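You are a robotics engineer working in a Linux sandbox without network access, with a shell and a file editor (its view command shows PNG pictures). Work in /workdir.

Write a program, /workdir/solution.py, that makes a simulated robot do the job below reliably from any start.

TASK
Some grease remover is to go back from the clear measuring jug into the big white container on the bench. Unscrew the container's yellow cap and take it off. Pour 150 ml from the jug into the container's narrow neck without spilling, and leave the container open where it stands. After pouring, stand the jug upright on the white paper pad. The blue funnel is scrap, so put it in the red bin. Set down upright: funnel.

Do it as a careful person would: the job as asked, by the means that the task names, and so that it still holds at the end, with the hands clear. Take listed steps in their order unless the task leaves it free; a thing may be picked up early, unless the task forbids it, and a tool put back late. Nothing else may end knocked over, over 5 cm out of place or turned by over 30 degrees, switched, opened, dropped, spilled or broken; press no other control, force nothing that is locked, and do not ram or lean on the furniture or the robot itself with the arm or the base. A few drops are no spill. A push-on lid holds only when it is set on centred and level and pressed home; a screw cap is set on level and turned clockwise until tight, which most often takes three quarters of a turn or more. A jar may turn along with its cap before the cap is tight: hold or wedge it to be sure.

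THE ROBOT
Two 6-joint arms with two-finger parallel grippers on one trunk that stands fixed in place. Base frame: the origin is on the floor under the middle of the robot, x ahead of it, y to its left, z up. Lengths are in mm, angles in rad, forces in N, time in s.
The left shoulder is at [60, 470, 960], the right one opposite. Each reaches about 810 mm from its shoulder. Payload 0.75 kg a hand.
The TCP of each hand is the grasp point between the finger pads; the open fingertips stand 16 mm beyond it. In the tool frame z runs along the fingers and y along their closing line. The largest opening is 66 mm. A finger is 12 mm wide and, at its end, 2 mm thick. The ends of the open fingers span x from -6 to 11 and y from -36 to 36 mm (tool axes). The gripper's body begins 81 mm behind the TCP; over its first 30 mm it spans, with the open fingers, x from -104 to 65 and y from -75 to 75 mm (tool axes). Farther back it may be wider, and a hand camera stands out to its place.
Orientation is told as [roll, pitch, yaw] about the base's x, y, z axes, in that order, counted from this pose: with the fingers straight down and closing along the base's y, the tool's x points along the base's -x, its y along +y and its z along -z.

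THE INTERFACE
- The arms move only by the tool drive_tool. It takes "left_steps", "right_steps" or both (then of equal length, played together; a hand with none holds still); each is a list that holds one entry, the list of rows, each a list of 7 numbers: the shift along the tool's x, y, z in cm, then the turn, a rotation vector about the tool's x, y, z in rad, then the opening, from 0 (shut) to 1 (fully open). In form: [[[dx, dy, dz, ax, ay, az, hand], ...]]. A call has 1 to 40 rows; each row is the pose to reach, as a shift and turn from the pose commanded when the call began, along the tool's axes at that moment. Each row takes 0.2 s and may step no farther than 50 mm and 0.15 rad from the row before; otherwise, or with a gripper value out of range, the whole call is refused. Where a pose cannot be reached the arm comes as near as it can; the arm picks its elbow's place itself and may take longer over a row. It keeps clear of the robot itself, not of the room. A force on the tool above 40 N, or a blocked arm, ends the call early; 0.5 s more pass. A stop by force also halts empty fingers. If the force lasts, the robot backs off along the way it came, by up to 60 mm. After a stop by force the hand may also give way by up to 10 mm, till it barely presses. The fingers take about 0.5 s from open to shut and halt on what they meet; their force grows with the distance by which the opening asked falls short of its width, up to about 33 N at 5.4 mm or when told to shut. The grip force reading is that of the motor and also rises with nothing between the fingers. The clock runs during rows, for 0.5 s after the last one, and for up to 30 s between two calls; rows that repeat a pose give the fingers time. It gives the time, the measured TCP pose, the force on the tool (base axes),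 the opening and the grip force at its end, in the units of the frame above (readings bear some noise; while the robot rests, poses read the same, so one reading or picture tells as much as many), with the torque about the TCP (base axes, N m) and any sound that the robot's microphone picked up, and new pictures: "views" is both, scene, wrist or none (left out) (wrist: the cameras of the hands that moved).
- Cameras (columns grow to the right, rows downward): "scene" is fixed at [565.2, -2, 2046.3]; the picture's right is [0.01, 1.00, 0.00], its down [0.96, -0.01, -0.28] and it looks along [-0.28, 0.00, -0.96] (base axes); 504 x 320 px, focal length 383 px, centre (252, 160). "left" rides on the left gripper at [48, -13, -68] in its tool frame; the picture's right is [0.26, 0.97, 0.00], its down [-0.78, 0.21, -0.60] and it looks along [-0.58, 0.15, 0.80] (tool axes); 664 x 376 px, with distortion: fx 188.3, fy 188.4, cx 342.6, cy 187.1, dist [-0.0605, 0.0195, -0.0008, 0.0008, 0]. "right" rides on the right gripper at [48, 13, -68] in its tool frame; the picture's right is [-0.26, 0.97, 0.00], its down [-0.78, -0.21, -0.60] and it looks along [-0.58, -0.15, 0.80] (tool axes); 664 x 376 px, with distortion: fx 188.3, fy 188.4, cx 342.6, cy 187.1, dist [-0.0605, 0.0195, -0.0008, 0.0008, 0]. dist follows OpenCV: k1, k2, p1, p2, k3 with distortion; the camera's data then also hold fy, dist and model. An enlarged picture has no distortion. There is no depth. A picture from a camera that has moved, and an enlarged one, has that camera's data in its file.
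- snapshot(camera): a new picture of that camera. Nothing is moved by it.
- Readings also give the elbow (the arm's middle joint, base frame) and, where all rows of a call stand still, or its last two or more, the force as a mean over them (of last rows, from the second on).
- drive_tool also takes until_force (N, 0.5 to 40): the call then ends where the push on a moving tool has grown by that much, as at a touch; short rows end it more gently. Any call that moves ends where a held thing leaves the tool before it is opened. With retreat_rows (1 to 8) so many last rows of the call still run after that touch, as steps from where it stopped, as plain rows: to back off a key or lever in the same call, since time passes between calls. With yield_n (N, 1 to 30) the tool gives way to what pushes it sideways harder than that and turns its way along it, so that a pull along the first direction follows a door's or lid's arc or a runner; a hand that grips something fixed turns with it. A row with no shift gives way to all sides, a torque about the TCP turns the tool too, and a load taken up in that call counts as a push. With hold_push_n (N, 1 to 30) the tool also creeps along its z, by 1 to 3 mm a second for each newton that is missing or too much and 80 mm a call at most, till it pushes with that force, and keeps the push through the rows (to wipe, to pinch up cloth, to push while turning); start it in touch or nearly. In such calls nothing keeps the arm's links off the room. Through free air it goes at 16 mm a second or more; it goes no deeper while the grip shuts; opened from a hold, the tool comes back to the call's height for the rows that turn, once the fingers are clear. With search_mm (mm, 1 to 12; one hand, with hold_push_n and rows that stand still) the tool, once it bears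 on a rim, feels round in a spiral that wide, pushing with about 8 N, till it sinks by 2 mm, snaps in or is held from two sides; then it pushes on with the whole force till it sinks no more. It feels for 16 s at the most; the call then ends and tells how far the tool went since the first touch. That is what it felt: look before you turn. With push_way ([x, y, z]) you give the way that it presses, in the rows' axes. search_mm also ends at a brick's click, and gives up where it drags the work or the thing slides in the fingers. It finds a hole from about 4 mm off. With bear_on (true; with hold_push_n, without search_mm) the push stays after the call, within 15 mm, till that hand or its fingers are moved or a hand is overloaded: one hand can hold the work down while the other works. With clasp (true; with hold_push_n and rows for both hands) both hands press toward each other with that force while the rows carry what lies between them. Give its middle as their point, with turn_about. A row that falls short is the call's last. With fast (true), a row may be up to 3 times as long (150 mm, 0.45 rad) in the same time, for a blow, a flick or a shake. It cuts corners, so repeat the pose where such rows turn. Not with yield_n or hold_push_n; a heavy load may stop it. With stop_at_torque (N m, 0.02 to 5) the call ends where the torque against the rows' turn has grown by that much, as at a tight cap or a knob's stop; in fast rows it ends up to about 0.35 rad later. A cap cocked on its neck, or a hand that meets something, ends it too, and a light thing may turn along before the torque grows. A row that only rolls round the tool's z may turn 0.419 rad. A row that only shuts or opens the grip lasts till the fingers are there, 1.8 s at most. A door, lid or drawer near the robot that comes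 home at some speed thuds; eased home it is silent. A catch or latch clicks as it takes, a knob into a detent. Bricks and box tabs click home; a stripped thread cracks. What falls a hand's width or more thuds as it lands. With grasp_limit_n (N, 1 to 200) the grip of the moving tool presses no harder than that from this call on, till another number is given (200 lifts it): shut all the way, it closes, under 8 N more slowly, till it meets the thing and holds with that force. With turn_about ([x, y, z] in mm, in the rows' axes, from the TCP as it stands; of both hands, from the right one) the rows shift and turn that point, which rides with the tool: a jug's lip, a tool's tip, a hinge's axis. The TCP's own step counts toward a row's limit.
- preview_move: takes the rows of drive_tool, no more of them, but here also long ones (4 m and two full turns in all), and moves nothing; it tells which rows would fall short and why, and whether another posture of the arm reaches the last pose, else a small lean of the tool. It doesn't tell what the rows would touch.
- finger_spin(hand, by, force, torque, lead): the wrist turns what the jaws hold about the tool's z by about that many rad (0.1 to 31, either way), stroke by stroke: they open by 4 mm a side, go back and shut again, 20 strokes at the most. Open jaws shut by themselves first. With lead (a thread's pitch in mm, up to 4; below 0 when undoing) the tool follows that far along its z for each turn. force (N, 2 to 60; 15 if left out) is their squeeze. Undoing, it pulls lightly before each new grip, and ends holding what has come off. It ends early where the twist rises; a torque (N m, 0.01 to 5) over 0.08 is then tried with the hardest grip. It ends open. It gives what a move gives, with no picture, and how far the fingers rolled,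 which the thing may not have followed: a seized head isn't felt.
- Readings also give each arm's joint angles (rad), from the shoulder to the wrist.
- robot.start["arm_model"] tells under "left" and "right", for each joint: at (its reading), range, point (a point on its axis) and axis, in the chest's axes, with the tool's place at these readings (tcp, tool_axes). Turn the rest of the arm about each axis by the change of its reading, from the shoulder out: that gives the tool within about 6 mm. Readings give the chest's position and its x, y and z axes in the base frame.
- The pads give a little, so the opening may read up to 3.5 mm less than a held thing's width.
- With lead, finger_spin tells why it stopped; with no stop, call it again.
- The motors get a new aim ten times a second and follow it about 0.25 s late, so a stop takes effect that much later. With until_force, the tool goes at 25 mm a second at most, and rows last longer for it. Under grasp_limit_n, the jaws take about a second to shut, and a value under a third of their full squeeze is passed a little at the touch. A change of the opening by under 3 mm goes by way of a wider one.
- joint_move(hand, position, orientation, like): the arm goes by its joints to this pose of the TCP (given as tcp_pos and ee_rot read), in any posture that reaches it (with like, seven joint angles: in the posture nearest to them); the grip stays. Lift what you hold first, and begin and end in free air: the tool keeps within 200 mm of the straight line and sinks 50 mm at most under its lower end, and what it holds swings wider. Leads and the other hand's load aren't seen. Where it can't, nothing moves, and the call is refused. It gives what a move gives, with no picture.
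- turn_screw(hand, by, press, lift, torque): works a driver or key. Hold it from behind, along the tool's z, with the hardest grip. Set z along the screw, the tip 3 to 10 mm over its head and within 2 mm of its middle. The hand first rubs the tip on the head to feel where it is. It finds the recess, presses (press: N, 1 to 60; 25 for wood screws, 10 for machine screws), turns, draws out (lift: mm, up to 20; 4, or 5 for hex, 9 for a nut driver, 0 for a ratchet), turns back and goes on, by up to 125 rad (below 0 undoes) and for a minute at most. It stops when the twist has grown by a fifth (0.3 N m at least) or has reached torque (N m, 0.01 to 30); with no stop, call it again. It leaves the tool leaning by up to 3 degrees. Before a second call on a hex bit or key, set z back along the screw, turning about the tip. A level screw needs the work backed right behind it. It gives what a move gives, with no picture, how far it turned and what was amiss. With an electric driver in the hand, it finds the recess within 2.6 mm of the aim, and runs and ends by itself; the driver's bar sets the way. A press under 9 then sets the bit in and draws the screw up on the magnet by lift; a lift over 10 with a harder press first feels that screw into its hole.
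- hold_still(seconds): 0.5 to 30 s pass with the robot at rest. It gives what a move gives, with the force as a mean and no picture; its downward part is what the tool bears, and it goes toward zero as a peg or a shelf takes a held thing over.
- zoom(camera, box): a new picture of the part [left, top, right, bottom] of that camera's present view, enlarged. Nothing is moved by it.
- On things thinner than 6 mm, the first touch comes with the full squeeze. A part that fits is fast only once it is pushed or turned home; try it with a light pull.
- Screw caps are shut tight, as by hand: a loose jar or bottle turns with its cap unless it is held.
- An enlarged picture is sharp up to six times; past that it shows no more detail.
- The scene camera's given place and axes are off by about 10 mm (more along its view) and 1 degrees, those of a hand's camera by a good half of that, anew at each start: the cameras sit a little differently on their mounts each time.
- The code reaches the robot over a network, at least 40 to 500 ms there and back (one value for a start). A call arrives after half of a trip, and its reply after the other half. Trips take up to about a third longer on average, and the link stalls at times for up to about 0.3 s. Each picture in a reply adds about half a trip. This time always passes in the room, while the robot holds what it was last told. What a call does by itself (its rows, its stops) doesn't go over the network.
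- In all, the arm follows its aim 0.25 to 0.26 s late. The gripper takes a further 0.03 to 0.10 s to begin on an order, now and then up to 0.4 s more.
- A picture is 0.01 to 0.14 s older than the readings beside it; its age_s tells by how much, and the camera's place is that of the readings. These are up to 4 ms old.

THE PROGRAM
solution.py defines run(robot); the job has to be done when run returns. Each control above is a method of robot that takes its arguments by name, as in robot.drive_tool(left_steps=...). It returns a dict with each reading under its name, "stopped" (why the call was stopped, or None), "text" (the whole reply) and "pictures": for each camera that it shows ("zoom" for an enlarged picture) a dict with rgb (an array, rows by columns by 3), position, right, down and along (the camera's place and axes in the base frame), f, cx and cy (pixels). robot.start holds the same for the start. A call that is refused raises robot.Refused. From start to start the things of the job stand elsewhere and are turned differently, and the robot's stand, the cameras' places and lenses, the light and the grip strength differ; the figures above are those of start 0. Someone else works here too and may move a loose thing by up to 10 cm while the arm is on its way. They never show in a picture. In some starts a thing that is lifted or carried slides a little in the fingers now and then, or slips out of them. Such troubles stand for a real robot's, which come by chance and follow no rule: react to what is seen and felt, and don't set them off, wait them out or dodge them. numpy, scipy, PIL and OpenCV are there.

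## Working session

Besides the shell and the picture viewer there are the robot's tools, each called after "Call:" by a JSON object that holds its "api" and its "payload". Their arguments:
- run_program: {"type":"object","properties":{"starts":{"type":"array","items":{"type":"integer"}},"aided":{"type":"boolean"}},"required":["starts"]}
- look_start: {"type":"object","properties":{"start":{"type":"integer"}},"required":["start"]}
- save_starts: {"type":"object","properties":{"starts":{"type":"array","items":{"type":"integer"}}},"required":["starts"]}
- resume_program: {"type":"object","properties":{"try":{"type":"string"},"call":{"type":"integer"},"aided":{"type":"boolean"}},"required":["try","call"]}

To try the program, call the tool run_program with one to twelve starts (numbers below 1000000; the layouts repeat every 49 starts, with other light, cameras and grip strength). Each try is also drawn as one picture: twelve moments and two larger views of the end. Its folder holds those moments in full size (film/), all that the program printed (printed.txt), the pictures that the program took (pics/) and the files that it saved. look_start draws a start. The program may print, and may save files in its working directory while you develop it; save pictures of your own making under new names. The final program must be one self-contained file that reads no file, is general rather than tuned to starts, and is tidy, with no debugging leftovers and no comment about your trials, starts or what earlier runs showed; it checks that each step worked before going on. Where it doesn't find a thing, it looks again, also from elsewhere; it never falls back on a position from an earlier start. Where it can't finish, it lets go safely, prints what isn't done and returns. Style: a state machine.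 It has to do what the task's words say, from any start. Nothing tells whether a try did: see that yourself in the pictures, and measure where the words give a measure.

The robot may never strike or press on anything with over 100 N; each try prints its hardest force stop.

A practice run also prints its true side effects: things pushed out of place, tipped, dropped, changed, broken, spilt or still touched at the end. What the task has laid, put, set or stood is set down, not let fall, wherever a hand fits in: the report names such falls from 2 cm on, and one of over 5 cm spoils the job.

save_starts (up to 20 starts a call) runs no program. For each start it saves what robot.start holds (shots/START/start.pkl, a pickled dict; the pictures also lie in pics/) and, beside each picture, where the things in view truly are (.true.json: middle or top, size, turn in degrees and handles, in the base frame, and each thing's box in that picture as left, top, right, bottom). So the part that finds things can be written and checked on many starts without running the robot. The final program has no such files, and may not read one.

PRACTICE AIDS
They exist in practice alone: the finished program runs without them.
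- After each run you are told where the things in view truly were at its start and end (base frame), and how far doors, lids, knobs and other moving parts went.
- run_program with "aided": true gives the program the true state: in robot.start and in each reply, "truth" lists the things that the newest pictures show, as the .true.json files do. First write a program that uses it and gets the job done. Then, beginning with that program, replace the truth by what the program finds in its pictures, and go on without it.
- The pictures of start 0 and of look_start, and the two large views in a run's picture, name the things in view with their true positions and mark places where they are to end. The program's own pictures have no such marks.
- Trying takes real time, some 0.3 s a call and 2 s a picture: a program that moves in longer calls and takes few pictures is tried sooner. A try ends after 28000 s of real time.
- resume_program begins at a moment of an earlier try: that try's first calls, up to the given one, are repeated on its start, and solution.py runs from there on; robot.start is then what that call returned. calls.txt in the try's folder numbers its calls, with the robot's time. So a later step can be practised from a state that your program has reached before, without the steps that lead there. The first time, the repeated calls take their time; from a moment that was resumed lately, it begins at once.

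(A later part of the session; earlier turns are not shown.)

```bash
cd /workdir; cat dev/base.py dev/vision.py dev/track.py dev/things.py
```

```text
import math
from typing import NamedTuple
import numpy as np
import cv2
from scipy.optimize import brentq
from scipy.spatial.transform import Rotation as Rot

BENCH, CAP_HEIGHT, MOUTH_HEIGHT = 800.0, 275.0, 266.0
R_DOWN = np.diag([-1.0, 1.0, -1.0])
UP = np.array([0.0, 0.0, 1.0])
SHOULDER = {"left": np.array([60.0, 470.0, 960.0]), "right": np.array([60.0, -470.0, 960.0])}
UPPER, FORE, HAND, CRANK = 305.9, 300.0, 199.7, 0.1960
Q_LO = np.array([-3.054, -1.815, 0.035, -3.054, -1.832, -3.054])
Q_HI = np.array([3.054, 1.221, 3.106, 3.054, 2.199, 3.054])


def unit(v):
    v = np.asarray(v, float)
    return v / np.linalg.norm(v)


def rot(axis, angle):
    return Rot.from_rotvec(unit(axis) * angle).as_matrix()


def rotz(a):
    c, s = math.cos(a), math.sin(a)
    return np.array([[c, -s, 0], [s, c, 0], [0, 0, 1.0]])


def roty(a):
    c, s = math.cos(a), math.sin(a)
    return np.array([[c, 0, s], [0, 1.0, 0], [-s, 0, c]])


def rotvec(R):
    return Rot.from_matrix(R).as_rotvec()


def heading(a):
    return np.array([math.cos(a), math.sin(a), 0.0])


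def wrap(a):
    return (a + math.pi) % (2 * math.pi) - math.pi


def pose(p, R):
    T = np.eye(4)
    T[:3, :3], T[:3, 3] = R, p
    return T


def tool_rot(azimuth, dip, roll=0.0):
    """Fingers point along azimuth, dip below the level; roll 0 closes them level, camera underneath."""
    return rotz(azimuth) @ roty(dip - math.pi / 2) @ R_DOWN @ rotz(roll)


def mirror(side):
    s = -1.0 if side == "left" else 1.0
    return np.array([s, 1, 1, s, 1, s])


def chain(side, q):
    q = np.asarray(q) * mirror(side)
    B = rotz(q[0])
    elbow = SHOULDER[side] + B @ roty(q[1] + CRANK) @ UP * UPPER
    F = B @ roty(q[1] + q[2])
    wrist = elbow + F @ UP * FORE
    R = F @ rotz(q[3]) @ roty(q[4]) @ rotz(q[5])
    return elbow, wrist, pose(wrist + R[:, 2] * HAND, R)


def fk(side, q):
    return chain(side, q)[2]


def ik(side, T, margin=0.03):
    w = T[:3, 3] - T[:3, 2] * HAND - SHOULDER[side]
    d = np.linalg.norm(w)
    c = (d * d - UPPER ** 2 - FORE ** 2) / (2 * UPPER * FORE)
    if abs(c) > 0.995:
        return []
    bend = math.acos(c)
    q0 = math.atan2(w[1], w[0])
    q1 = math.atan2(math.hypot(w[0], w[1]), w[2]) - math.atan2(FORE * math.sin(bend), UPPER + FORE * c) - CRANK
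    q2 = bend + CRANK
    W = (rotz(q0) @ roty(q1 + q2)).T @ T[:3, :3]
    out = []
    for s in (1, -1):
        q4 = s * math.acos(np.clip(W[2, 2], -1, 1))
        q3 = math.atan2(s * W[1, 2], s * W[0, 2])
        q5 = math.atan2(s * W[2, 1], -s * W[2, 0])
        q = np.array([q0, q1, q2, q3, q4, q5]) * mirror(side)
        if np.all(q > Q_LO + margin) and np.all(q < Q_HI - margin):
            out.append(q)
    return out


def read_pose(r, side):
    return pose(r[side + "_tcp_pos"], Rot.from_euler("xyz", r[side + "_ee_rot"]).as_matrix() @ R_DOWN)


def read_q(r, side):
    return np.delete(np.array(r[side + "_joint angles"], float), 2)


def blend(A, B, t):
    return pose(A[:3, 3] + t * (B[:3, 3] - A[:3, 3]),
                A[:3, :3] @ Rot.from_rotvec(t * rotvec(A[:3, :3].T @ B[:3, :3])).as_matrix())


def line(A, B, step=30.0, turn=0.12):
    n = max(1, math.ceil(np.linalg.norm(B[:3, 3] - A[:3, 3]) / step),
            math.ceil(np.linalg.norm(rotvec(A[:3, :3].T @ B[:3, :3])) / turn))
    return [blend(A, B, (i + 1) / n) for i in range(n)]


class Cam:
    def __init__(self, pic):
        self.rgb = pic.get("rgb")
        self.p = np.array(pic["position"], float)
        M = np.array([pic["right"], pic["down"], pic["along"]], float).T
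        u, _, vt = np.linalg.svd(M)
        self.R = u @ vt
        self.f = np.array([pic["f"], pic.get("fy", pic["f"])], float)
        self.c = np.array([pic["cx"], pic["cy"]], float)
        self.dist = np.array(pic.get("dist", np.zeros(5)), float)

    def project(self, P):
        X = (np.asarray(P, float) - self.p) @ self.R
        x = X[..., :2] / X[..., 2:]
        k1, k2, p1, p2, _ = self.dist
        r2 = (x ** 2).sum(-1)
        a, b = x[..., 0], x[..., 1]
        g = 1 + k1 * r2 + k2 * r2 * r2
        x = np.stack([a * g + 2 * p1 * a * b + p2 * (r2 + 2 * a * a), b * g + p1 * (r2 + 2 * b * b) + 2 * p2 * a * b], -1)
        return x * self.f + self.c

    def rays(self, uv):
        uv = np.asarray(uv, float)
        x = ((uv - self.c) / self.f).reshape(-1, 1, 2)
        if self.dist.any():
            x = cv2.undistortPoints(x, np.eye(3), self.dist)
        d = np.concatenate([x.reshape(-1, 2), np.ones((len(x), 1))], 1) @ self.R.T
        return d.reshape(uv.shape[:-1] + (3,))

    def on_plane(self, uv, z):
        d = self.rays(uv)
        return self.p + d * ((z - self.p[2]) / d[..., 2:])


def sample(img, uv):
    uv = np.asarray(uv, np.float32) - 0.5
    flat = uv.reshape(-1, uv.shape[-2], 2)
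    out = cv2.remap(img, flat[..., 0], flat[..., 1], cv2.INTER_LINEAR, borderMode=cv2.BORDER_REPLICATE)
    return out.reshape(uv.shape[:-1] + img.shape[2:])


def grey_gains(rgb):
    px = rgb.reshape(-1, 3).astype(np.float32)
    px = px[(px.min(1) > 60) & (px.max(1) < 240) & (np.ptp(px, axis=1) < 0.25 * px.max(1))]
    return np.median(px[:, 1:2] / px, axis=0).astype(np.float32) if len(px) else np.ones(3, np.float32)


class View(Cam):
    """A picture with its camera and its feature maps, which run from 0 to about 1."""

    def __init__(self, pic, gains):
        super().__init__(pic)
        self.img = cv2.GaussianBlur(self.rgb.astype(np.float32), (0, 0), 0.6) * gains
        self.size = np.array(self.rgb.shape[1::-1])
        self.maps = {}

    def map(self, kind):
        if kind not in self.maps:
            r, g, b = cv2.split(self.img)
            total = (r + g + b) / 3 + 25
            if kind == "yellow":
                m = np.clip((np.minimum(r, g) - b) / total / 0.45, 0, 1)
            elif kind == "brown":
                m = np.clip((r / 2 + g / 2 - b) / total / 0.2, -0.2, 1)
            elif kind == "liquid":
                m = 0.35 * self.map("brown") - 0.9 * np.log(b + 25)
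            elif kind == "blue":
                m = np.clip((b - r) / total / 0.5, 0, 1)
            elif kind == "red":
                m = np.clip((r - np.maximum(g, b)) / total / 0.5, 0, 1)
            elif kind in ("tick", "tick end"):
                m = np.clip((r - g) / total / 0.25, -0.3, 1)
            elif kind == "glint":
                m = np.clip(total - cv2.medianBlur(total, 5), 0, 20) / 12
            elif kind in ("edge", "faint"):
                m = self.img
            elif kind == "white":
                m = np.log(self.img.min(2) + 25) * 2
            else:
                m = -np.log(total) * 2
            self.maps[kind] = m.astype(np.float32)
        return self.maps[kind]

    def inside(self, uv, border=2):
        return np.all((uv > border) & (uv < self.size - border), axis=-1)


def ring(r, z, n=48):
    a = np.arange(n) * 2 * math.pi / n
    return np.stack([r * np.cos(a), r * np.sin(a), np.full(n, float(z))], 1)


def hull(uv, first=0):
    i = cv2.convexHull(uv.astype(np.float32), returnPoints=False)[:, 0] + first
    return np.stack([i, np.roll(i, -1)], 1)


def strand(n, first=0, closed=False):
    i = np.arange(n) + first
    return np.stack([i, np.roll(i, -1)], 1)[:n if closed else n - 1]


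def within(c, outline):
    d = np.roll(outline, -1, axis=0) - outline
    n = np.stack([d[:, 1], -d[:, 0]], 1) / (np.linalg.norm(d, axis=1)[:, None] + 1e-9)
    return (c @ n.T - (outline * n).sum(1)).max(1) < -0.7


def probes(uv, segments, spacing=3.0):
    d = uv[segments[:, 1]] - uv[segments[:, 0]]
    size = np.linalg.norm(d, axis=1) + 1e-9
    end = np.cumsum(size)
    count = int(np.clip(end[-1] / spacing, min(len(segments), 12), 160))
    s = (np.arange(count) + 0.5) * end[-1] / count
    k = np.searchsorted(end, s)
    return segments[k], (1 - (end[k] - s) / size[k])[:, None], np.stack([d[k, 1], -d[k, 0]], 1) / size[k, None]


def feel(view, kind, c, n, reach):
    """Looks along the normals n from the points c for a feature; gives its offset and how clear it is."""
    blur = max(1.0, reach / 5)
    o = np.arange(-reach - 3 * blur, reach + 3 * blur + 0.01, 0.5)
    side = np.stack([-n[:, 1], n[:, 0]], 1)
    across = o[None, :, None] * n[:, None]
    prof = sum(sample(view.map(kind), (c + k * side)[:, None] + across) for k in (-2, -1, 0, 1, 2)) / 5
    k = np.arange(-int(6 * blur), int(6 * blur) + 1) * 0.5 / blur
    if kind in ("tick", "glint"):
        kern = (1 - (k / 1.4) ** 2) * np.exp(-(k / 1.4) ** 2 / 2)
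        kern = kern - kern.mean()
        kern = kern / kern[kern > 0].sum() * 2 * blur ** 0.5
    else:
        kern = -k * np.exp(-k ** 2 / 2)
        kern = kern / kern[kern > 0].sum()
    resp = cv2.filter2D(prof, -1, kern[None].astype(np.float32), borderType=cv2.BORDER_REPLICATE)
    if kind == "tick end":
        resp = 2 * np.abs(resp)
    if kind in ("edge", "faint"):
        resp = np.linalg.norm(resp, axis=2) / (prof.mean((1, 2))[:, None] + 25) * (2.5 if kind == "edge" else 5.0)
    before, here, after = resp[:, :-2], resp[:, 1:-1], resp[:, 2:]
    o = o[1:-1]
    strength = np.minimum(here, 0.6 + 0.1 * here) * ((here >= before) & (here >= after) & (np.abs(o) <= reach))
    best = np.arange(len(c)), (strength * np.exp(-(o / reach) ** 2 / 2)).argmax(1)
    bend = np.maximum(2 * here - before - after, 1e-6)[best]
    return o[best[1]] + 0.25 * np.clip((after - before)[best] / bend, -1, 1), np.clip(strength[best] / 0.15 - 0.5, 0, 1)


def fit(view, points, curves, x0, spread, reaches=(16, 10, 6, 4, 3, 2), start=None):
    """Moves the model points(x) till its curves(uv, reach) lie on the picture's features.

    x0 and spread are the prior. Gives x and, for each named curve, the share of it that was found.
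    """
    x0, spread = np.array(x0, float), np.array(spread, float)
    x = x0.copy() if start is None else np.array(start, float)
    free = np.flatnonzero(spread > 0)
    for reach in reaches:
        uv = view.project(points(x))
        parts = []
        for name, kind, segments, *covers in curves(uv, reach):
            if len(segments):
                seg, t, n = probes(uv, segments)
                c = uv[seg[:, 0]] * (1 - t) + uv[seg[:, 1]] * t
                shift, clear = feel(view, kind, c, n, reach)
                shown = ~np.any([within(c, cover) for cover in covers] + [np.zeros(len(c), bool)], axis=0)
                parts.append([a[shown] for a in (seg, t, n, (c * n).sum(1) + shift, clear * view.inside(c), np.full(len(c), name))])
        seg, t, n, goal, clear, names = (np.concatenate(a) for a in zip(*parts))

        def at(p):
            q = view.project(points(p))
            return ((q[seg[:, 0]] * (1 - t) + q[seg[:, 1]] * t) * n).sum(1)

        now = at(x)
        J = np.stack([(at(x + 1e-3 * np.diag(spread)[i]) - now) / 1e-3 for i in free], 1)
        step = np.zeros(len(free))
        for _ in range(6):
            err = goal - now - J @ step
            w = clear / (1 + (err / max(0.6, reach / 4)) ** 2) * min(1.0, 100 / len(err)) / max(0.5, reach / 5) ** 2
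            step = np.linalg.solve(J.T @ (J * w[:, None]) + np.eye(len(free)),
                                   J.T @ (w * (goal - now)) - (x - x0)[free] / spread[free])
        x[free] += step * spread[free]
    found = clear * (np.abs(goal - at(x)) < 1.3)
    return x, {name: float(found[names == name].mean()) for name in map(str, np.unique(names))}


def blobs(mask, least=12):
    n, labels, stats, _ = cv2.connectedComponentsWithStats(mask.astype(np.uint8))
    return [np.argwhere(labels == i)[:, ::-1] + 0.5 for i in range(1, n) if stats[i, 4] >= least]


def moved(T, x, pivot):
    """T shifted by x[:3] and turned by x[3:6] (base axes) about its own point pivot."""
    R = Rot.from_rotvec(x[3:6]).as_matrix() @ T[:3, :3]
    return pose(T[:3, :3] @ pivot + T[:3, 3] + x[:3] - R @ pivot, R)


def carry(T, points):
    return np.asarray(points, float) @ T[:3, :3].T + T[:3, 3]


def weighed(found, weights):
    return sum(found.get(name, 0) * w for name, w in weights.items()) / sum(weights.values())


def best_fit(view, points, curves, x0, spread, tries, reaches=(16, 10, 6, 4, 3, 2), weights=None):
    """The best of several fits that begin at scattered values."""
    rng = np.random.default_rng(0)
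    best = (-1.0, None, None)
    for k in range(tries):
        start = np.array(x0) + rng.normal(size=len(x0)) * spread * (0.6 if k else 0)
        x, found = fit(view, points, curves, x0, spread, reaches, start)
        score = sum(v * (weights or {}).get(name, 1) for name, v in found.items())
        if score > best[0]:
            best = (score, x, found)
    return best[1:]


def jug_points(J, ml, up):
    return carry(J, np.vstack([JUG, liquid(ml, up @ J[:3, :3])]))


def jug_curves(view, J):
    """The outlines of a jug seen from the side."""
    low = len(JUG)
    marks = 192 + 6 * np.arange(7)[:, None]
    eye = (view.p - J[:3, 3]) @ J[:3, :3]
    near = ring(1, 0, 64) @ unit(eye * [1, 1, 0]) > 0.17

    def curves(uv, reach):
        surface = strand(64, low + 64, True)
        body = hull(np.vstack([uv[low:low + 64], uv[low + 64:]]), low)
        out = [("liquid", "liquid", body[(body < low + 64).any(1)]), ("level", "liquid", surface[near & np.roll(near, -1)])]
        if reach <= 10:
            out += [("rim", "glint", strand(96, 0, True)), ("marks", "tick", (marks[:, None] + strand(4)).reshape(-1, 2))]
        if reach <= 6:
            out += [("ends", "tick end", marks + [4, 5])]
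        if reach <= 4:
            wall = hull(uv[96:192], 96)
            out += [("wall", "edge", wall[(wall < 144).any(1)]), ("far", "edge", surface[~near])]
        return out
    return curves


NECK = np.vstack([ring(21, 0), ring(21.3, -8)])


def neck_curves(uv, reach):
    side = hull(uv)
    return [("mouth", "edge", strand(48, 0, True)), ("sides", "edge", side[(side < 48).sum(1) == 1])]


def box(xs, ys, zs):
    return np.array([[x, y, z] for z in zs for x in xs for y in ys], float)


def rounded(half_x, half_y, r, z, front=np.inf):
    """A rectangle with round corners, cut off at x = front."""
    a = (np.arange(4)[:, None] + np.linspace(0, 1, 6)) * math.pi / 2
    signs = np.array([[1, 1], [-1, 1], [-1, -1], [1, -1]])[:, None]
    xy = (np.stack([np.cos(a), np.sin(a)], -1) * r + signs * [half_x - r, half_y - r]).reshape(-1, 2)
    return np.column_stack([np.minimum(xy[:, 0], front), xy[:, 1], np.full(24, float(z))])


def ball(centre, r):
    e = np.vstack([ring(math.cos(a), math.sin(a), 12) for a in (-0.9, -0.45, 0, 0.45, 0.9)] + [UP, -UP])
    return e * r + centre


class Shape:
    """Convex parts and lines in a thing's own frame, whose origin lies on the bench under its axis.

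    Each part is (name, feature, points, form, weight). The forms are "solid" (an outline that other solid
    parts may hide), "clear" (an outline that nothing hides), "loop" and "line".
    """

    def __init__(self, *parts):
        self.parts = parts
        self.points = np.vstack([part[2] for part in parts])
        self.first = np.cumsum([0] + [len(part[2]) for part in parts])
        self.weights = {part[0]: part[4] for part in parts}
        self.afloat = np.concatenate([np.full(len(part[2]), part[0] == "level") for part in parts])[:, None] * UP

    def curves(self, uv, reach):
        lines = [hull(uv[k:k + len(points)], k) if form in ("solid", "clear") else strand(len(points), k, form == "loop")
                 for (_, _, points, form, _), k in zip(self.parts, self.first)]
        solids = [s for s, part in zip(lines, self.parts) if part[3] == "solid"]
        return [(name, kind, s, *(uv[o[:, 0]] for o in solids if o is not s and form == "solid"))
                for s, (name, kind, _, form, _) in zip(lines, self.parts)]


CAP = np.vstack([ring(23.6, -11), ring(23.6, 9), ring(22.2, 11)])
CANISTER = (
    ("body", "edge", np.vstack([rounded(92, 64, 34, 20), rounded(92, 64, 34, 127)]), "solid", 1),
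    ("body", "edge", np.vstack([rounded(92, 64, 34, 127, 25.5), rounded(92, 64, 34, 216, 25.5), rounded(76, 48, 29, 242, 25.5)]), "solid", 1),
    ("step", "faint", np.array([[25.5, -62, 221], [26.5, -40, 242], [33.5, -20, 245], [33.5, 20, 245], [26.5, 40, 242], [25.5, 62, 221]]), "line", 0.5),
    ("bar", "faint", np.vstack([ball([77, 0, 150], 10.5), ball([77, 0, 220], 10.5)]), "clear", 0.3),
    ("bow", "faint", np.vstack([ball([45, 0, 233], 10.5), ball([71, 0, 231], 10.5)]), "clear", 0.5))
SHAPES = {
    "container": Shape(("cap", "yellow", CAP + UP * CAP_HEIGHT, "clear", 1), *CANISTER),
    "open container": Shape(("mouth", "dark", ring(20.8, MOUTH_HEIGHT), "clear", 1), *CANISTER),
    "cap": Shape(("cap", "yellow", CAP + UP * 11, "clear", 1)),
    "jug": Shape(("level", "edge", ring(50.6, 44), "loop", 1), ("rim", "glint", jug_rim(), "loop", 1.5),
                 ("wall", "faint", np.vstack([ring(50, 1), ring(58.6, 144)]), "clear", 0.5),
                 ("bow", "faint", box((58, 90), (-10.3, 10.3), (140,)), "clear", 0.7),
                 ("bar", "faint", box((89.5, 98.5), (-10.3, 10.3), (37, 133)), "clear", 0.7)),
    "pad": Shape(("sheet", "white", box((-74, 74), (-52.5, 52.5), (9,)), "clear", 1)),
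    "funnel": Shape(("cone", "blue", np.vstack([ring(57.5, 0), ring(57.5, 4.2), ring(8.3, 67, 12)]), "solid", 1),
                    ("tab", "blue", np.vstack([ring(11.4, 1, 16) + [66.5, 0, 0], box((50,), (-11.4, 11.4), (1,))]), "solid", 0.5),
                    ("spout", "edge", np.vstack([ring(8.3, 67, 12), ring(4.5, 123, 12)]), "clear", 0.3)),
    "bin": Shape(("walls", "red", np.vstack([box((-70, 70), (-112, 112), (0,)), box((-73, 73), (-112, 116), (135,))]), "clear", 1),
                 ("floor", "faint", box((-68, 68), (-110.5, 110.5), (4,))[[0, 1, 3, 2]], "loop", 0.6)),
}


class Look(NamedTuple):
    """How a thing shows from above: a patch of one colour at some height, and where on the bench to seek it."""
    colour: str
    height: float
    inner: float
    outer: float
    area: tuple
    yaws: np.ndarray
    good: float


ALL_ROUND = np.radians(np.arange(0, 360, 12))
LOOKS = {
    "container": Look("yellow", 282, 20, 28, (160, 560, -220, 280), ALL_ROUND, 0.55),
    "open container": Look("dark", MOUTH_HEIGHT, 15, 26, (160, 560, -220, 280), ALL_ROUND, 0.55),
    "cap": Look("yellow", 20, 20, 28, (160, 700, -560, 560), np.zeros(1), 0.5),
    "jug": Look("brown", 30, 48, 62, (170, 760, -620, 60), ALL_ROUND, 0.55),
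    "pad": Look("white", 9, 45, 88, (250, 760, -620, 0), ALL_ROUND[:15], 0.6),
    "funnel": Look("blue", 15, 50, 70, (170, 690, -200, 540), ALL_ROUND, 0.55),
    "bin": Look("red", 60, 80, 140, (300, 740, -200, 240), np.radians([-12, 0, 12]), 0.4),
}


def disc(radius, size):
    return (np.hypot(*np.mgrid[-size:size + 1, -size:size + 1]) <= radius).astype(np.float32)


def spots(view, name, count=3):
    """The likeliest places of a thing: patches of its colour and size that stand out from what is round them."""
    look = LOOKS[name]
    x, y = np.meshgrid(np.arange(40.0, 880, 4), np.arange(-760.0, 700, 4), indexing="ij")
    grid = np.stack([x, y, np.full(x.shape, BENCH + look.height)], -1)
    uv = view.project(grid)
    flat = sample(view.map(look.colour), uv)
    size = int(look.outer / 4) + 3
    middle, rest = disc(look.inner / 4, size), disc(size, size) - disc(look.outer / 4, size)
    if look.colour in ("white", "dark"):
        sector = np.floor(np.arctan2(*np.mgrid[-size:size + 1, -size:size + 1]) * 4 / math.pi) % 8
        around = np.sort([cv2.filter2D(flat, -1, rest * (sector == k) / rest[sector == k].sum()) for k in range(8)], axis=0)[-2]
    else:
        around = cv2.filter2D(flat, -1, rest / rest.sum())
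    score = cv2.filter2D(flat, -1, middle / middle.sum()) - around
    if name == "container":
        score += cv2.filter2D(sample(view.map("white"), uv), -1, rest / rest.sum())
    x0, x1, y0, y1 = look.area
    allowed = (x > x0) & (x < x1) & (y > y0) & (y < y1) & view.inside(uv) & ((grid - view.p) @ view.R[:, 2] > 50)
    score[~allowed] = -np.inf
    found = []
    while len(found) < count and np.isfinite(score.max()):
        found.append(grid.reshape(-1, 3)[score.argmax()])
        score[np.linalg.norm(grid - found[-1], axis=-1) < 70] = -np.inf
    return found


def locate(view, name, guess, yaws=None):
    """Fits an upright thing near the guess. Gives its pose and how well its outlines were found, 0 to 1."""
    shape, look = SHAPES[name], LOOKS[name]
    yaws = look.yaws if yaws is None else yaws
    anchor = UP * look.height
    base = np.array([guess[0], guess[1], BENCH])
    ray = unit(base + anchor - view.p)

    def points(x):
        return (shape.points + shape.afloat * x[4]) @ rotz(x[3]).T + base + [x[0], x[1], 0] + ray * x[2]

    def attempt(xy, yaw, reaches):
        x, found = fit(view, points, shape.curves, [*xy, 0, yaw, 0], [15, 15, 15, 0.15, 5 * shape.afloat.any()], reaches)
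        return weighed(found, shape.weights), x

    scatter = np.random.default_rng(0).normal(size=(30, 2)) * look.inner / 3
    first = max((attempt(xy, yaws[k % len(yaws)], (16, 10, 5, 3)) for k, xy in enumerate(scatter)), key=lambda a: a[0])[1]
    score, x = max((attempt(first[:2], yaw, (10, 6, 4, 3, 2)) for yaw in (*yaws, first[3])), key=lambda a: a[0])
    at = view.on_plane(view.project(base + anchor + [x[0], x[1], 0] + ray * x[2]), BENCH + look.height)
    return pose(at - anchor, rotz(x[3])), score
```

```bash
cd /workdir; cat dev/xlib.py dev/pourlib.py dev/lib.py dev/tplan.py dev/tcal.py dev/tf3.py; cat dev/e15.py dev/e14.py; cat dev/xv.py
```

```text
import pickle, os
class X:
    """exploration helper"""
    def __init__(self, robot):
        self.robot = robot; self.r = robot.start
        self.cmd = {s: read_pose(self.r, s) for s in ("left", "right")}
        self.hand = {"left": 1.0, "right": 1.0}
        self.pics = dict(self.r.get("pictures") or {})
        self.truth = {}; self.log = []
        self.take(self.r)
    def take(self, r):
        if "left_tcp_pos" in r: self.r = r
        for t in (r.get("truth") or []) if not isinstance(r.get("truth"), dict) else r["truth"].get("things", []):
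            self.truth[t["name"]] = t
        if r.get("stopped"): print("STOP", r["stopped"])
        return r
    def meas(self, s): return read_pose(self.r, s)
    def drive(self, s, poses, hand=None, **kw):
        if hand is not None: self.hand[s] = hand
        r = None
        for k in range(0, len(poses), 40):
            C = self.cmd[s]; rows = []
            for T in poses[k:k+40]:
                D = np.linalg.inv(C) @ T
                rows.append([float(v) for v in (*D[:3, 3] / 10, *rotvec(D[:3, :3]), self.hand[s])])
            r = self.take(self.robot.drive_tool(**{s + "_steps": [rows]}, **kw))
            self.cmd[s] = poses[k:k+40][-1]
            if r["stopped"]:
                self.cmd[s] = self.meas(s); break
        return r
    def go(self, s, T, step=30, turn=0.12, **kw):
        return self.drive(s, line(self.cmd[s], T, step, turn), **kw)
    def jgo(self, s, T, q=None, **kw):
        q0 = min(ik(s, self.cmd[s], 0), key=lambda q: np.abs(q - read_q(self.r, s)).sum())
        q1 = min(ik(s, T), key=lambda a: np.abs(a - (q0 if q is None else q)).sum())
        n = 2
        while True:
            P = [fk(s, q0 + (q1 - q0) * i / n) for i in range(n + 1)]
            if all(len(line(a, b, 40, 0.13)) == 1 for a, b in zip(P, P[1:])): break
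            n += 1
        return self.drive(s, P[1:], **kw)
    def grip(self, s, h, n=4, **kw):
        return self.drive(s, [self.cmd[s]] * n, hand=h, **kw)
    def show(self, s, tag=""):
        M = self.meas(s); C = self.cmd[s]
        print(tag, s, "t=%.1f" % self.r["clock"], "pos", M[:3, 3].round(1), "err", (M[:3, 3] - C[:3, 3]).round(1),
              "roterr", np.degrees(rotvec(M[:3, :3] @ C[:3, :3].T)).round(1), "F", self.r[s + "_ft_force"], "Tq", self.r[s + "_wrist_torque"],
              "w", self.r[s + "_width"], self.r[s + "_finger_force"], "q", read_q(self.r, s).round(2))
    def keep(self, tag, pic, r):
        d = dict(pic); d["reading"] = {k: v for k, v in self.r.items() if k not in ("pictures", "text", "arm_model")}
        d["truth"] = r.get("truth"); d["cmd"] = dict(self.cmd)
        pickle.dump(d, open(tag + ".pkl", "wb"))
    def snap(self, cam, tag=None):
        r = self.take(self.robot.snapshot(camera=cam)); p = r["pictures"][cam]; self.pics[cam] = p
        if tag: self.keep(tag, p, r)
        return p
    def zoom_box(self, cam, box, tag=None):
        r = self.take(self.robot.zoom(camera=cam, box=[int(round(b)) for b in box])); p = r["pictures"]["zoom"]
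        if tag: self.keep(tag, p, r)
        return p
    def camnow(self, cam):
        c = Cam(self.robot.start["pictures"][cam]) if cam in (self.robot.start.get("pictures") or {}) else Cam(self.pics.get(cam) or self.snap(cam))
        if cam != "scene":
            M = self.meas(cam); sy = 1 if cam == "right" else -1
            c.p = M[:3, :3] @ np.array([48, 13 * sy, -68]) + M[:3, 3]
            c.R = M[:3, :3] @ np.array([[-0.257 * sy, 0.966, 0], [-0.777, -0.206 * sy, -0.595], [-0.575, -0.153 * sy, 0.804]]).T
        return c
    def zoom(self, cam, P, radius, tag=None):
        c = self.camnow(cam); P = np.array(P, float)
        pts = c.project(P + radius * np.array([c.R[:, 0], -c.R[:, 0], c.R[:, 1], -c.R[:, 1]]))
        H, W = c.rgb.shape[:2]
        lo = np.maximum(pts.min(0), 0); hi = np.minimum(pts.max(0), [W, H])
        return self.zoom_box(cam, [*lo, *hi], tag)
    def obj(self, name):
        t = [v for k, v in self.truth.items() if name in k][0]
        return np.array(t.get("centre", t.get("top")), float), math.radians(t.get("yaw", 0))

def look_pose(side, eye, target, roll=0.0, off=0.25):
    """tool pose that puts the camera at eye with target `off` rad from the tool's z toward the picture's middle"""
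    d = unit(np.array(target, float) - eye)
    R = rotz(math.atan2(d[1], d[0])) @ roty(-math.asin(d[2]) - math.pi / 2) @ R_DOWN @ rotz(roll) @ roty(off)
    return pose(np.array(eye, float) - R @ np.array([48, 13 if side == "right" else -13, -68]), R)

class Pour:
    def __init__(self, x, neck, psi, G):
        self.x = x; self.neck = np.array(neck, float); self.psi = psi; self.G = G; self.ml = 307; self.C = np.eye(4)
        self.gains = grey_gains(x.snap("left")["rgb"]); x.snap("scene")
    def see_neck(self):
        v = View(self.x.zoom("left", self.neck, 45, "neck"), self.gains); N = pose(self.neck, np.eye(3))
        p, q = best_fit(v, lambda p: carry(moved(N, p, np.zeros(3)), NECK), neck_curves, [0] * 6, np.array([12, 12, 12, .05, .05, 0]), 60, weights={"sides": .5})
        self.C = moved(N, p, np.zeros(3)) @ np.linalg.inv(N); print("neck", p.round(2), q)
    def see(self, tag, tries=3):
        J = self.C @ self.x.meas("right") @ np.linalg.inv(self.G); up = self.C[:3, 2]
        v = View(self.x.zoom("left", carry(J, [-25, 0, 65]), 75, tag), self.gains)
        pts = lambda p: jug_points(moved(J, p, JUG_MIDDLE), p[6], unit(up + [p[7], p[8], 0]))
        s = 1 if tries > 5 else 0.4
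        p, q = best_fit(v, pts, jug_curves(v, J), [0, 0, 0, 0, 0, 0, self.ml, 0, 0], np.array([12 * s] * 3 + [.06 * s] * 3 + [30, .005, .005]), tries, (30, 16, 10, 10, 6, 6, 4, 3, 2)[0 if tries > 5 else 1:], {"ends": .3, "far": .3})
        self.J = np.linalg.inv(self.C) @ moved(J, p, JUG_MIDDLE); self.G = np.linalg.inv(self.J) @ self.x.meas("right"); self.ml = p[6]
        self.tilt = math.acos(self.J[2, 2]); self.e = (carry(self.J, JUG_LIP) - self.neck) @ rotz(self.psi)
        print(tag, "t%.1f" % self.x.r["clock"], "lip", self.e.round(1), "tilt %.2f" % math.degrees(self.tilt), "ml %.1f" % self.ml, "brim %.0f" % brim_volume(self.tilt), "roll %.1f" % math.degrees(self.J[2, 1]), "q %.2f" % sum(q.values()), "F %.0f" % np.linalg.norm(self.x.r["right_ft_force"]))
    def step(self, off, tilt, n=2, sp=0.02):
        x = self.x; s = "right"; T = pour_pose(self.neck + rotz(self.psi) @ off, self.psi, math.radians(tilt)) @ self.G
        qof = lambda T: min(ik(s, T, 0), key=lambda q: np.abs(q - read_q(x.r, s)).sum())
        for k in range(n):
            if k and np.linalg.norm(T[:3, 3] - x.meas(s)[:3, 3]) < 2: break
            x.go(s, fk(s, qof(x.cmd[s]) + qof(T) - read_q(x.r, s)), step=5, turn=sp)
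import glob,sys,os,json,pickle,time
for _f in sorted(glob.glob('/workdir/src/*.py')): exec(compile(open(_f).read(),_f,'exec'))
sys.path.insert(0,'/workdir/dev')
from sheet import sheet
np.set_printoptions(suppress=True,linewidth=200)
L=json.load(open('/workdir/dev/layouts.json'))
def P(f): return pickle.load(open(f if f.startswith('/') else '/workdir/runs/'+f,'rb'))
def true_room(s):
    r=Room()
    for n,(x,y,a) in L[str(s)].items():
        a=math.radians(a); r.things[n]=pose(np.array([x,y,800.])-heading(a)*{'jug':14,'funnel':10}.get(n,0),rotz(a))
    return r
D=lambda a: int(round(math.degrees(a)))
def azdip(T): return D(math.atan2(T[1,2],T[0,2])),D(-math.asin(T[2,2]))
exec(open('/workdir/dev/lib.py').read())
what=sys.argv[1]
for s in eval(sys.argv[2]):
    r=true_room(s); t0=time.time(); out=''
    try:
      if what=='open':
        p=plan_opening(r); t=p.extra; C=r.things['container']
        out='%s yaw %d cost %.1f hold %s bend %.2f | turn %s stroke %.2f cost %.1f bend %.2f'%(p.side,D(yaw_of(C)),p.cost,azdip(p.grip),p.path[:,2].min()-CRANK,azdip(C@t.grip),t.extra,t.cost,t.path[:,2].min()-CRANK)
        n=len(r.route(p.side,p.path[0])); r.joints[p.side]=p.path[-1]; m=len(r.route(t.side,t.path[0])); r.joints[p.side]=PARK; r.joints[t.side]=t.path[-1]
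        r.loads[t.side]=Load('cap',shifted(t.grip,-UP*264)); c=best(cap_places(r,t.side,lambda p:np.ones(len(p),bool)),'lay'); out+=' | cap %s %.1f routes %d %d %d'%(c.extra[:2].round(),c.cost,n,m,len(r.route(t.side,c.path[0])))
      if what=='jug':
        ps=ranked(jug_jobs(r,320)); out='yaw %4d direct %s '%(D(yaw_of(r.things['jug'])),'%.1f'%ps[0].cost if ps else '-'); g=min((p.cost for p in handle_grasps(r)),default=math.inf); out+='(grasp %.1f) '%g
        if g>6 or not ps:
            t=best(jug_turns(r),'turn'); out+='turn %d cost %.1f dip %d '%(D(t.extra),t.cost,azdip(t.grip)[1]); r.route('right',t.path[0]); r.things['jug']=r.things['jug']@pose([0,0,0],rotz(t.extra)); ps=ranked(jug_jobs(r,320))
        p=best(ps,'jug'); o=p.extra; out+='| cost %.1f dip %d psi %d pour %.1f bend %.2f q4 %.2f'%(p.cost,azdip(p.grip)[1],D(o.extra[0]),o.cost,o.path[:,2].min()-CRANK,np.abs(o.path[:,4]).min())
        n=len(r.route('right',p.path[0])); J=r.things.pop('jug'); ld=r.loads['right']=Load('jug',sagged(p.grip),JUG_CARRY_TILT); r.joints['right']=trace('right',[shifted(J@ld.grip,UP*60)],p.path[-1])[0]
        k=len(r.route('left',o.extra[1])); r.joints['left']=o.extra[1]; m=len(r.route('right',o.path[0])); r.joints['right']=o.path[0]; pl=best(jug_places(r,ld,o.path[0]),'place'); out+=' place %d %.1f'%(D(pl.extra),pl.cost); out+=' routes %s'%[n,k,m,len(r.route('right',pl.path[0]))]
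      if what=='fun':
        p=best(funnel_jobs(r),'funnel'); o=p.extra; B=r.things['bin']; out='roll %d z %d '%(p.grip[2,0]>0,p.grip[2,3]); out+='cost %.1f grip %s place %.1f %s y %.0f top %s bend %.2f'%(p.cost,azdip(p.grip),o.cost,azdip(B@o.extra[-1]),o.extra[-1][1,3],azdip(B@o.extra[0]),o.path[:,2].min()-CRANK)
        n=len(r.route('left',p.path[0])); F=r.things.pop('funnel'); ld=r.loads['left']=Load('funnel',p.grip,0.8); r.joints['left']=trace('left',[shifted(F@ld.grip,UP*40)],p.path[-1])[0]
        out+=' gap %.0f'%r.gaps('left',o.path,.3,ld,load_skip=('bench',)).min(); out+=' routes %s'%[n,len(r.route('left',o.path[0]))]
    except Setback as e: out+=' FAIL %s'%e
    print('%2d'%s,out,'%.1fs'%(time.time()-t0),flush=True)
__name__='x'; exec(open('/workdir/dev/tj.py').read()); exec(open('/workdir/dev/things.py').read()); exec(open('/workdir/dev/cand.py').read())
L=json.load(open('/workdir/dev/layouts.json')); which=sys.argv[1]
def binm(g):
    bx,by,tx,ty,h,fy,fz,sy,bf=g
    return Shape(("out","red",np.vstack([box((-bx,bx),(-bf,by),(0,)),box((-tx,tx),(-sy,ty),(h,)),box((-tx,tx),(-fy,),(fz,))]),"clear",1),
      ("floor","faint",box((-68,68),(-110.5,110.5),(4,))[[0,1,3,2]],"loop",.3))
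def fun(g):
    r,z0,rc,zc,rs,zs,tw,tr,tz=g
    return Shape(("cone","blue",np.vstack([ring(r,0),ring(r,z0),ring(rc,zc,12)]),"solid",1),("spout","edge",np.vstack([ring(rc,zc,12),ring(rs,zs,12)]),"clear",.3),
      ("tab","blue",np.vstack([ring(tw,tz,16)+[tr-tw,0,0],box((50,),(-tw,tw),(tz,))]),"solid",.5))
def jugm(g):
    lv,x0,x1,w,zt,zb,th,r,xa=g
    return Shape(("level","edge",ring(r,lv),"loop",1),("rim","glint",jug_rim(),"loop",1),("foot","faint",np.vstack([ring(50,1),ring(58.6,144)]),"clear",.5),
      ("arm","faint",box((x0,xa),(-w,w),(zt,)),"clear",1),("bar","faint",box((x1-th,x1+th),(-w,w),(zb,zt-8)),"clear",1))
M,g,key,z={'bin':(binm,[72,114,78,120,124,135,70,95,114],'bin',60),'fun':(fun,[57.5,4,8,80,6,125,11,77,2],'funnel',10),'jug':(jugm,[50,58,95,11,136,35,4.5,52,92],'jug',50)}[which]; g=np.array(g,float)
V=[]
for s in (0,1,2,3,4,5,6,8,10,14,19,27,28):
    d=P(f'00{6 if s else 4}_start{s}/s_{which}.pkl'); S=pickle.load(open(f'/workdir/shots/{s}/start.pkl','rb')); G=grey_gains(S['pictures']['scene']['rgb']); v=View(d,G)
    vc=View(P(f'00{6 if s else 4}_start{s}/s_con.pkl'),G); sh=spots(vc,'container',1)[0][:2]-L[str(s)]['container'][:2]
    cx,cy,yaw=L[str(s)][key]; yaw=math.radians(yaw); p=np.array([cx+sh[0],cy+sh[1],800])-heading(yaw)*{'bin':0,'fun':10,'jug':14}[which]; V.append((v,p,yaw))
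n=len(g)
for it in range(5):
    X=[];Q=[];ims=[]
    for v,p,yaw in V:
        sh=M(g); ray=unit(p-v.p)
        pts=lambda x: carry(pose([p[0]+x[0],p[1]+x[1],800]+ray*x[2],rotz(x[3])),M(g+x[4:]).points)
        x,q=best_fit(v,pts,sh.curves,[0,0,0,yaw]+[0]*n,np.array([12,12,8,.03]+[5*(which=='jug')]+[0]*(n-1)),8,(16,10,6,4))
        x,q=fit(v,pts,sh.curves,[0,0,0,yaw]+[0]*n,[12,12,8,.03]+[4]*n,(6,4,3,2),x); ims.append(overlay(v,pts(x),sh.curves,x,False)); x[3]-=yaw; X.append(x); Q.append([q.get(k,0) for k in sh.weights])
    X=np.array(X); g+=np.mean(X[:,4:],0)*1.3
print(g.round(1),X[:,:4].T.round(2),X[:,4].round(1),list(sh.weights),np.mean(Q,0).round(2),np.min(Q,0).round(2),sep='\n')
sheet([ims[i] for i in (1,9,12,3,5,4)],3,'/workdir/pics/sheet_%s.png'%which,None,.9)
src=open('/workdir/dev/tf2.py').read().split('for it in range(3)')[0]; exec(src)
g=np.array([-0.49,9.13,1.59,-6.97,18.25,11.21])
F0=fingers(g)[:8]
def model(F): return np.vstack([F,F*[1,-1,1]])
pv=np.array([48,0,-68.])
X=[best_fit(v,lambda x:pts(x,T,g),curves,np.zeros(6),sp,12,(24,16,10,6,4,3,2))[0] for v,T in V]
F=F0.copy(); sp=np.array([4,4,5,.007,.007,.007])
for it in range(5):
    H=np.eye(24)/3**2; b=-(F-F0).ravel()/3**2; S=[]; rr=[]
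    for k,(v,T) in enumerate(V):
        P=lambda x,F: v.project(carry(T@moved(np.eye(4),x,pv),model(F)))
        uv=P(X[k],F); sg=np.vstack([c[2] for c in curves(uv,0,2)]); seg,t,n=probes(uv,sg)
        at=lambda x,F:(lambda q:((q[seg[:,0]]*(1-t)+q[seg[:,1]]*t)*n).sum(1))(P(x,F))
        c=uv[seg[:,0]]*(1-t)+uv[seg[:,1]]*t; e,cl=feel(v,'dark',c,n,3); w=cl/(1+(e/.7)**2)/0.5**2*.3; rr.append(np.median(np.abs(e)))
        a0=at(X[k],F); A=np.stack([(at(X[k]+1e-4*d,F)-a0)/1e-4 for d in np.eye(6)],1); B=np.stack([(at(X[k],F+1e-3*d.reshape(8,3))-a0)/1e-3 for d in np.eye(24)],1)
        Haa=A.T@(A*w[:,None])+np.diag(1/sp**2); Hab=A.T@(B*w[:,None]); ba=A.T@(w*e)-X[k]/sp**2; Hi=np.linalg.inv(Haa)
        H+=B.T@(B*w[:,None])-Hab.T@Hi@Hab; b+=B.T@(w*e)-Hab.T@Hi@ba; S.append((Hi,Hab,ba))
    d=np.linalg.solve(H,b); F=F+d.reshape(8,3)
    X=[x+Hi@(ba-Hab@d) for x,(Hi,Hab,ba) in zip(X,S)]; A=np.array(X)
    print(np.mean(rr).round(3),A[::2].mean(0).round(3),A[1::2].mean(0).round(3),A.std(0).round(3))
print(F.round(1).tolist())

def run(robot):
    np.set_printoptions(suppress=True)
    x = X(robot)
    T = pose([420, -170, 1180], tool_rot(0, 0)); x.jgo("right", T); x.show("right"); print(ik("right", T))
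    mid = T[:3, 3] - 110 * T[:3, 2]
    x.jgo("left", look_pose("left", mid + [0, 380, 0], mid, off=0.3)); x.show("left")
    x.zoom("left", mid, 130, "side"); x.zoom("scene", mid, 130, "top"); x.zoom("left", [60, -470, 900], 200, "base"); x.zoom("scene", [100, -470, 900], 200, "base_top")
    q = read_q(x.r, "right")
    for q1 in ([0.3, -0.2, 1.9, 0.5, 0.9, -0.3], [0.2, -0.3, 2.1, -0.4, -0.7, 0.6], [0.3, -0.2, 1.9, 1.5, 0.8, -1.6], [0.2, -0.3, 2.0, 0.0, -0.8, 0.0]):
        t0 = x.r["clock"]; x.jgo("right", fk("right", q1), np.array(q1)); print(q1, read_q(x.r, "right"), x.r["clock"] - t0)
    q1 = [0.5, -0.2, 1.7, 1.5, 1.0, -1.6]; T = fk("right", q1); t0 = x.r["clock"]
    r = x.take(robot.joint_move(hand="right", position=T[:3, 3].tolist(), orientation=Rot.from_matrix(T[:3, :3] @ R_DOWN.T).as_euler("xyz").tolist(), like=q1[:2] + [0] + q1[2:]))
    print(read_q(x.r, "right"), x.r["clock"] - t0, r["text"][:300])

def run(robot):
    np.set_printoptions(suppress=True)
    import io, contextlib
    x = X(robot); x.hand["right"] = 0.0; x.cmd["right"] = np.array([[0.6415887797259934, -0.6056089111286993, 0.47074588101354764, 440.6149040352806], [-0.5641901218326361, 0.04319395920845019, 0.8245142741726028, 35.75873567249303], [-0.5196665701737847, -0.7945892829943089, -0.3139658057725474, 1230.6175042014747], [0.0, 0.0, 0.0, 1.0]])
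    p = Pour(x, [307, 48, 1066], math.radians(172), np.array([[-0.06805415341533298, -0.9916502763039365, -0.10953703350579279, 94.39718577250642], [-0.5816935556561057, -0.049760247167880974, 0.8118845515896633, 10.788539746928649], [-0.8105561297720719, 0.1189691023254285, -0.5734501836958487, 86.27824117912121], [0.0, 0.0, 0.0, 1.0]])); p.ml = 187
    p.see_neck(); p.see("a", 12)
    p.step([-30, 30, 70], 48, 1)
    for t, off in ((50, [-30, 100, 45]), (30, [-60, 110, 90]), (0, [-90, 120, 150])):
        p.step(off, t, 2); out = []; t0 = x.r["clock"]
        for k, w in enumerate((0, 1, 1, 2, 4, 8)):
            if w: x.take(robot.hold_still(seconds=w))
            with contextlib.redirect_stdout(io.StringIO()): p.see("t%d_%d" % (t, k), 3 if k else 12)
            out.append("%.0fs %.1f" % (x.r["clock"] - t0, p.ml))
        print(t, "%.1f" % math.degrees(p.tilt), out)

def see_cap(x, side, guess, tag=None):
    gains = grey_gains(x.robot.start["pictures"][side]["rgb"]) if side in (x.robot.start.get("pictures") or {}) else grey_gains(x.snap(side)["rgb"])
    c = Cam(x.zoom(side, guess, 60, tag)); S = tint(c.rgb, gains, "yellow")
    b = max(blobs(S > 0.6), key=len)
    m = lambda p: placed(CAP, p)
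    d = unit(c.rays(b.mean(0)))
    p = c.p + d * np.linalg.norm(guess - c.p)
    for _ in range(3):
        a = cv2.contourArea(cv2.convexHull(c.project(CAP + p).astype(np.float32)))
        p = c.p + (p - c.p) * math.sqrt(a / len(b))
    r, q = fit_outline(c, S, m, [*p, 0, 0], [20, 20, 20, 0.07, 0.07])
    print("cap seen", r[:3].round(1), np.degrees(r[3:]).round(1), round(q, 2))
    return r[:3]
def tr(x, tag=""):
    x.snap("scene")
    print(tag, [(k.split()[-1], t["centre"], t.get("yaw"), t.get("tilt")) for k, t in x.truth.items() if k.split()[-1] in ("container", "lid", "jug")])
def settle(x, s, T, n=3, tol=1.2, **kw):
    for _ in range(n):
        e = T[:3, 3] - x.meas(s)[:3, 3]
        if np.linalg.norm(e) < tol: break
        C = x.cmd[s]
        x.go(s, pose(C[:3, 3] + e, C[:3, :3]), **kw)
def see_liquid(x, side, base, tag=None):
    gains = grey_gains(x.snap(side, tag and tag + "f")["rgb"])
    c = Cam(x.zoom(side, base + [0, 0, 30], 90, tag)); S = tint(c.rgb, gains, "brown")
    r, q = fit_outline(c, S, lambda p: placed(liquid(p[5]), p), [*base, 0, 0, 45], [20, 20, 10, 0.05, 0.05, 10], reaches=(40, 25, 16, 10, 6, 3, 2))
    print("liquid seen", r[:3].round(1), np.degrees(r[3:5]).round(1), r[5].round(1), round(q, 2))
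    return r
LIP = np.array([-70.0, 0, 145])
def jug_pose(lip, psi, th):
    R = rotz(psi + math.pi) @ roty(-th)
    return pose(np.array(lip, float) - R @ LIP, R)
def trj(x, tag=""):
    x.zoom("scene", x.meas("right")[:3, 3], 250)
    print(tag, [(k.split()[-1], t["centre"], t.get("yaw"), t.get("tilt")) for k, t in x.truth.items() if k.split()[-1] in ("container", "jug")])
```

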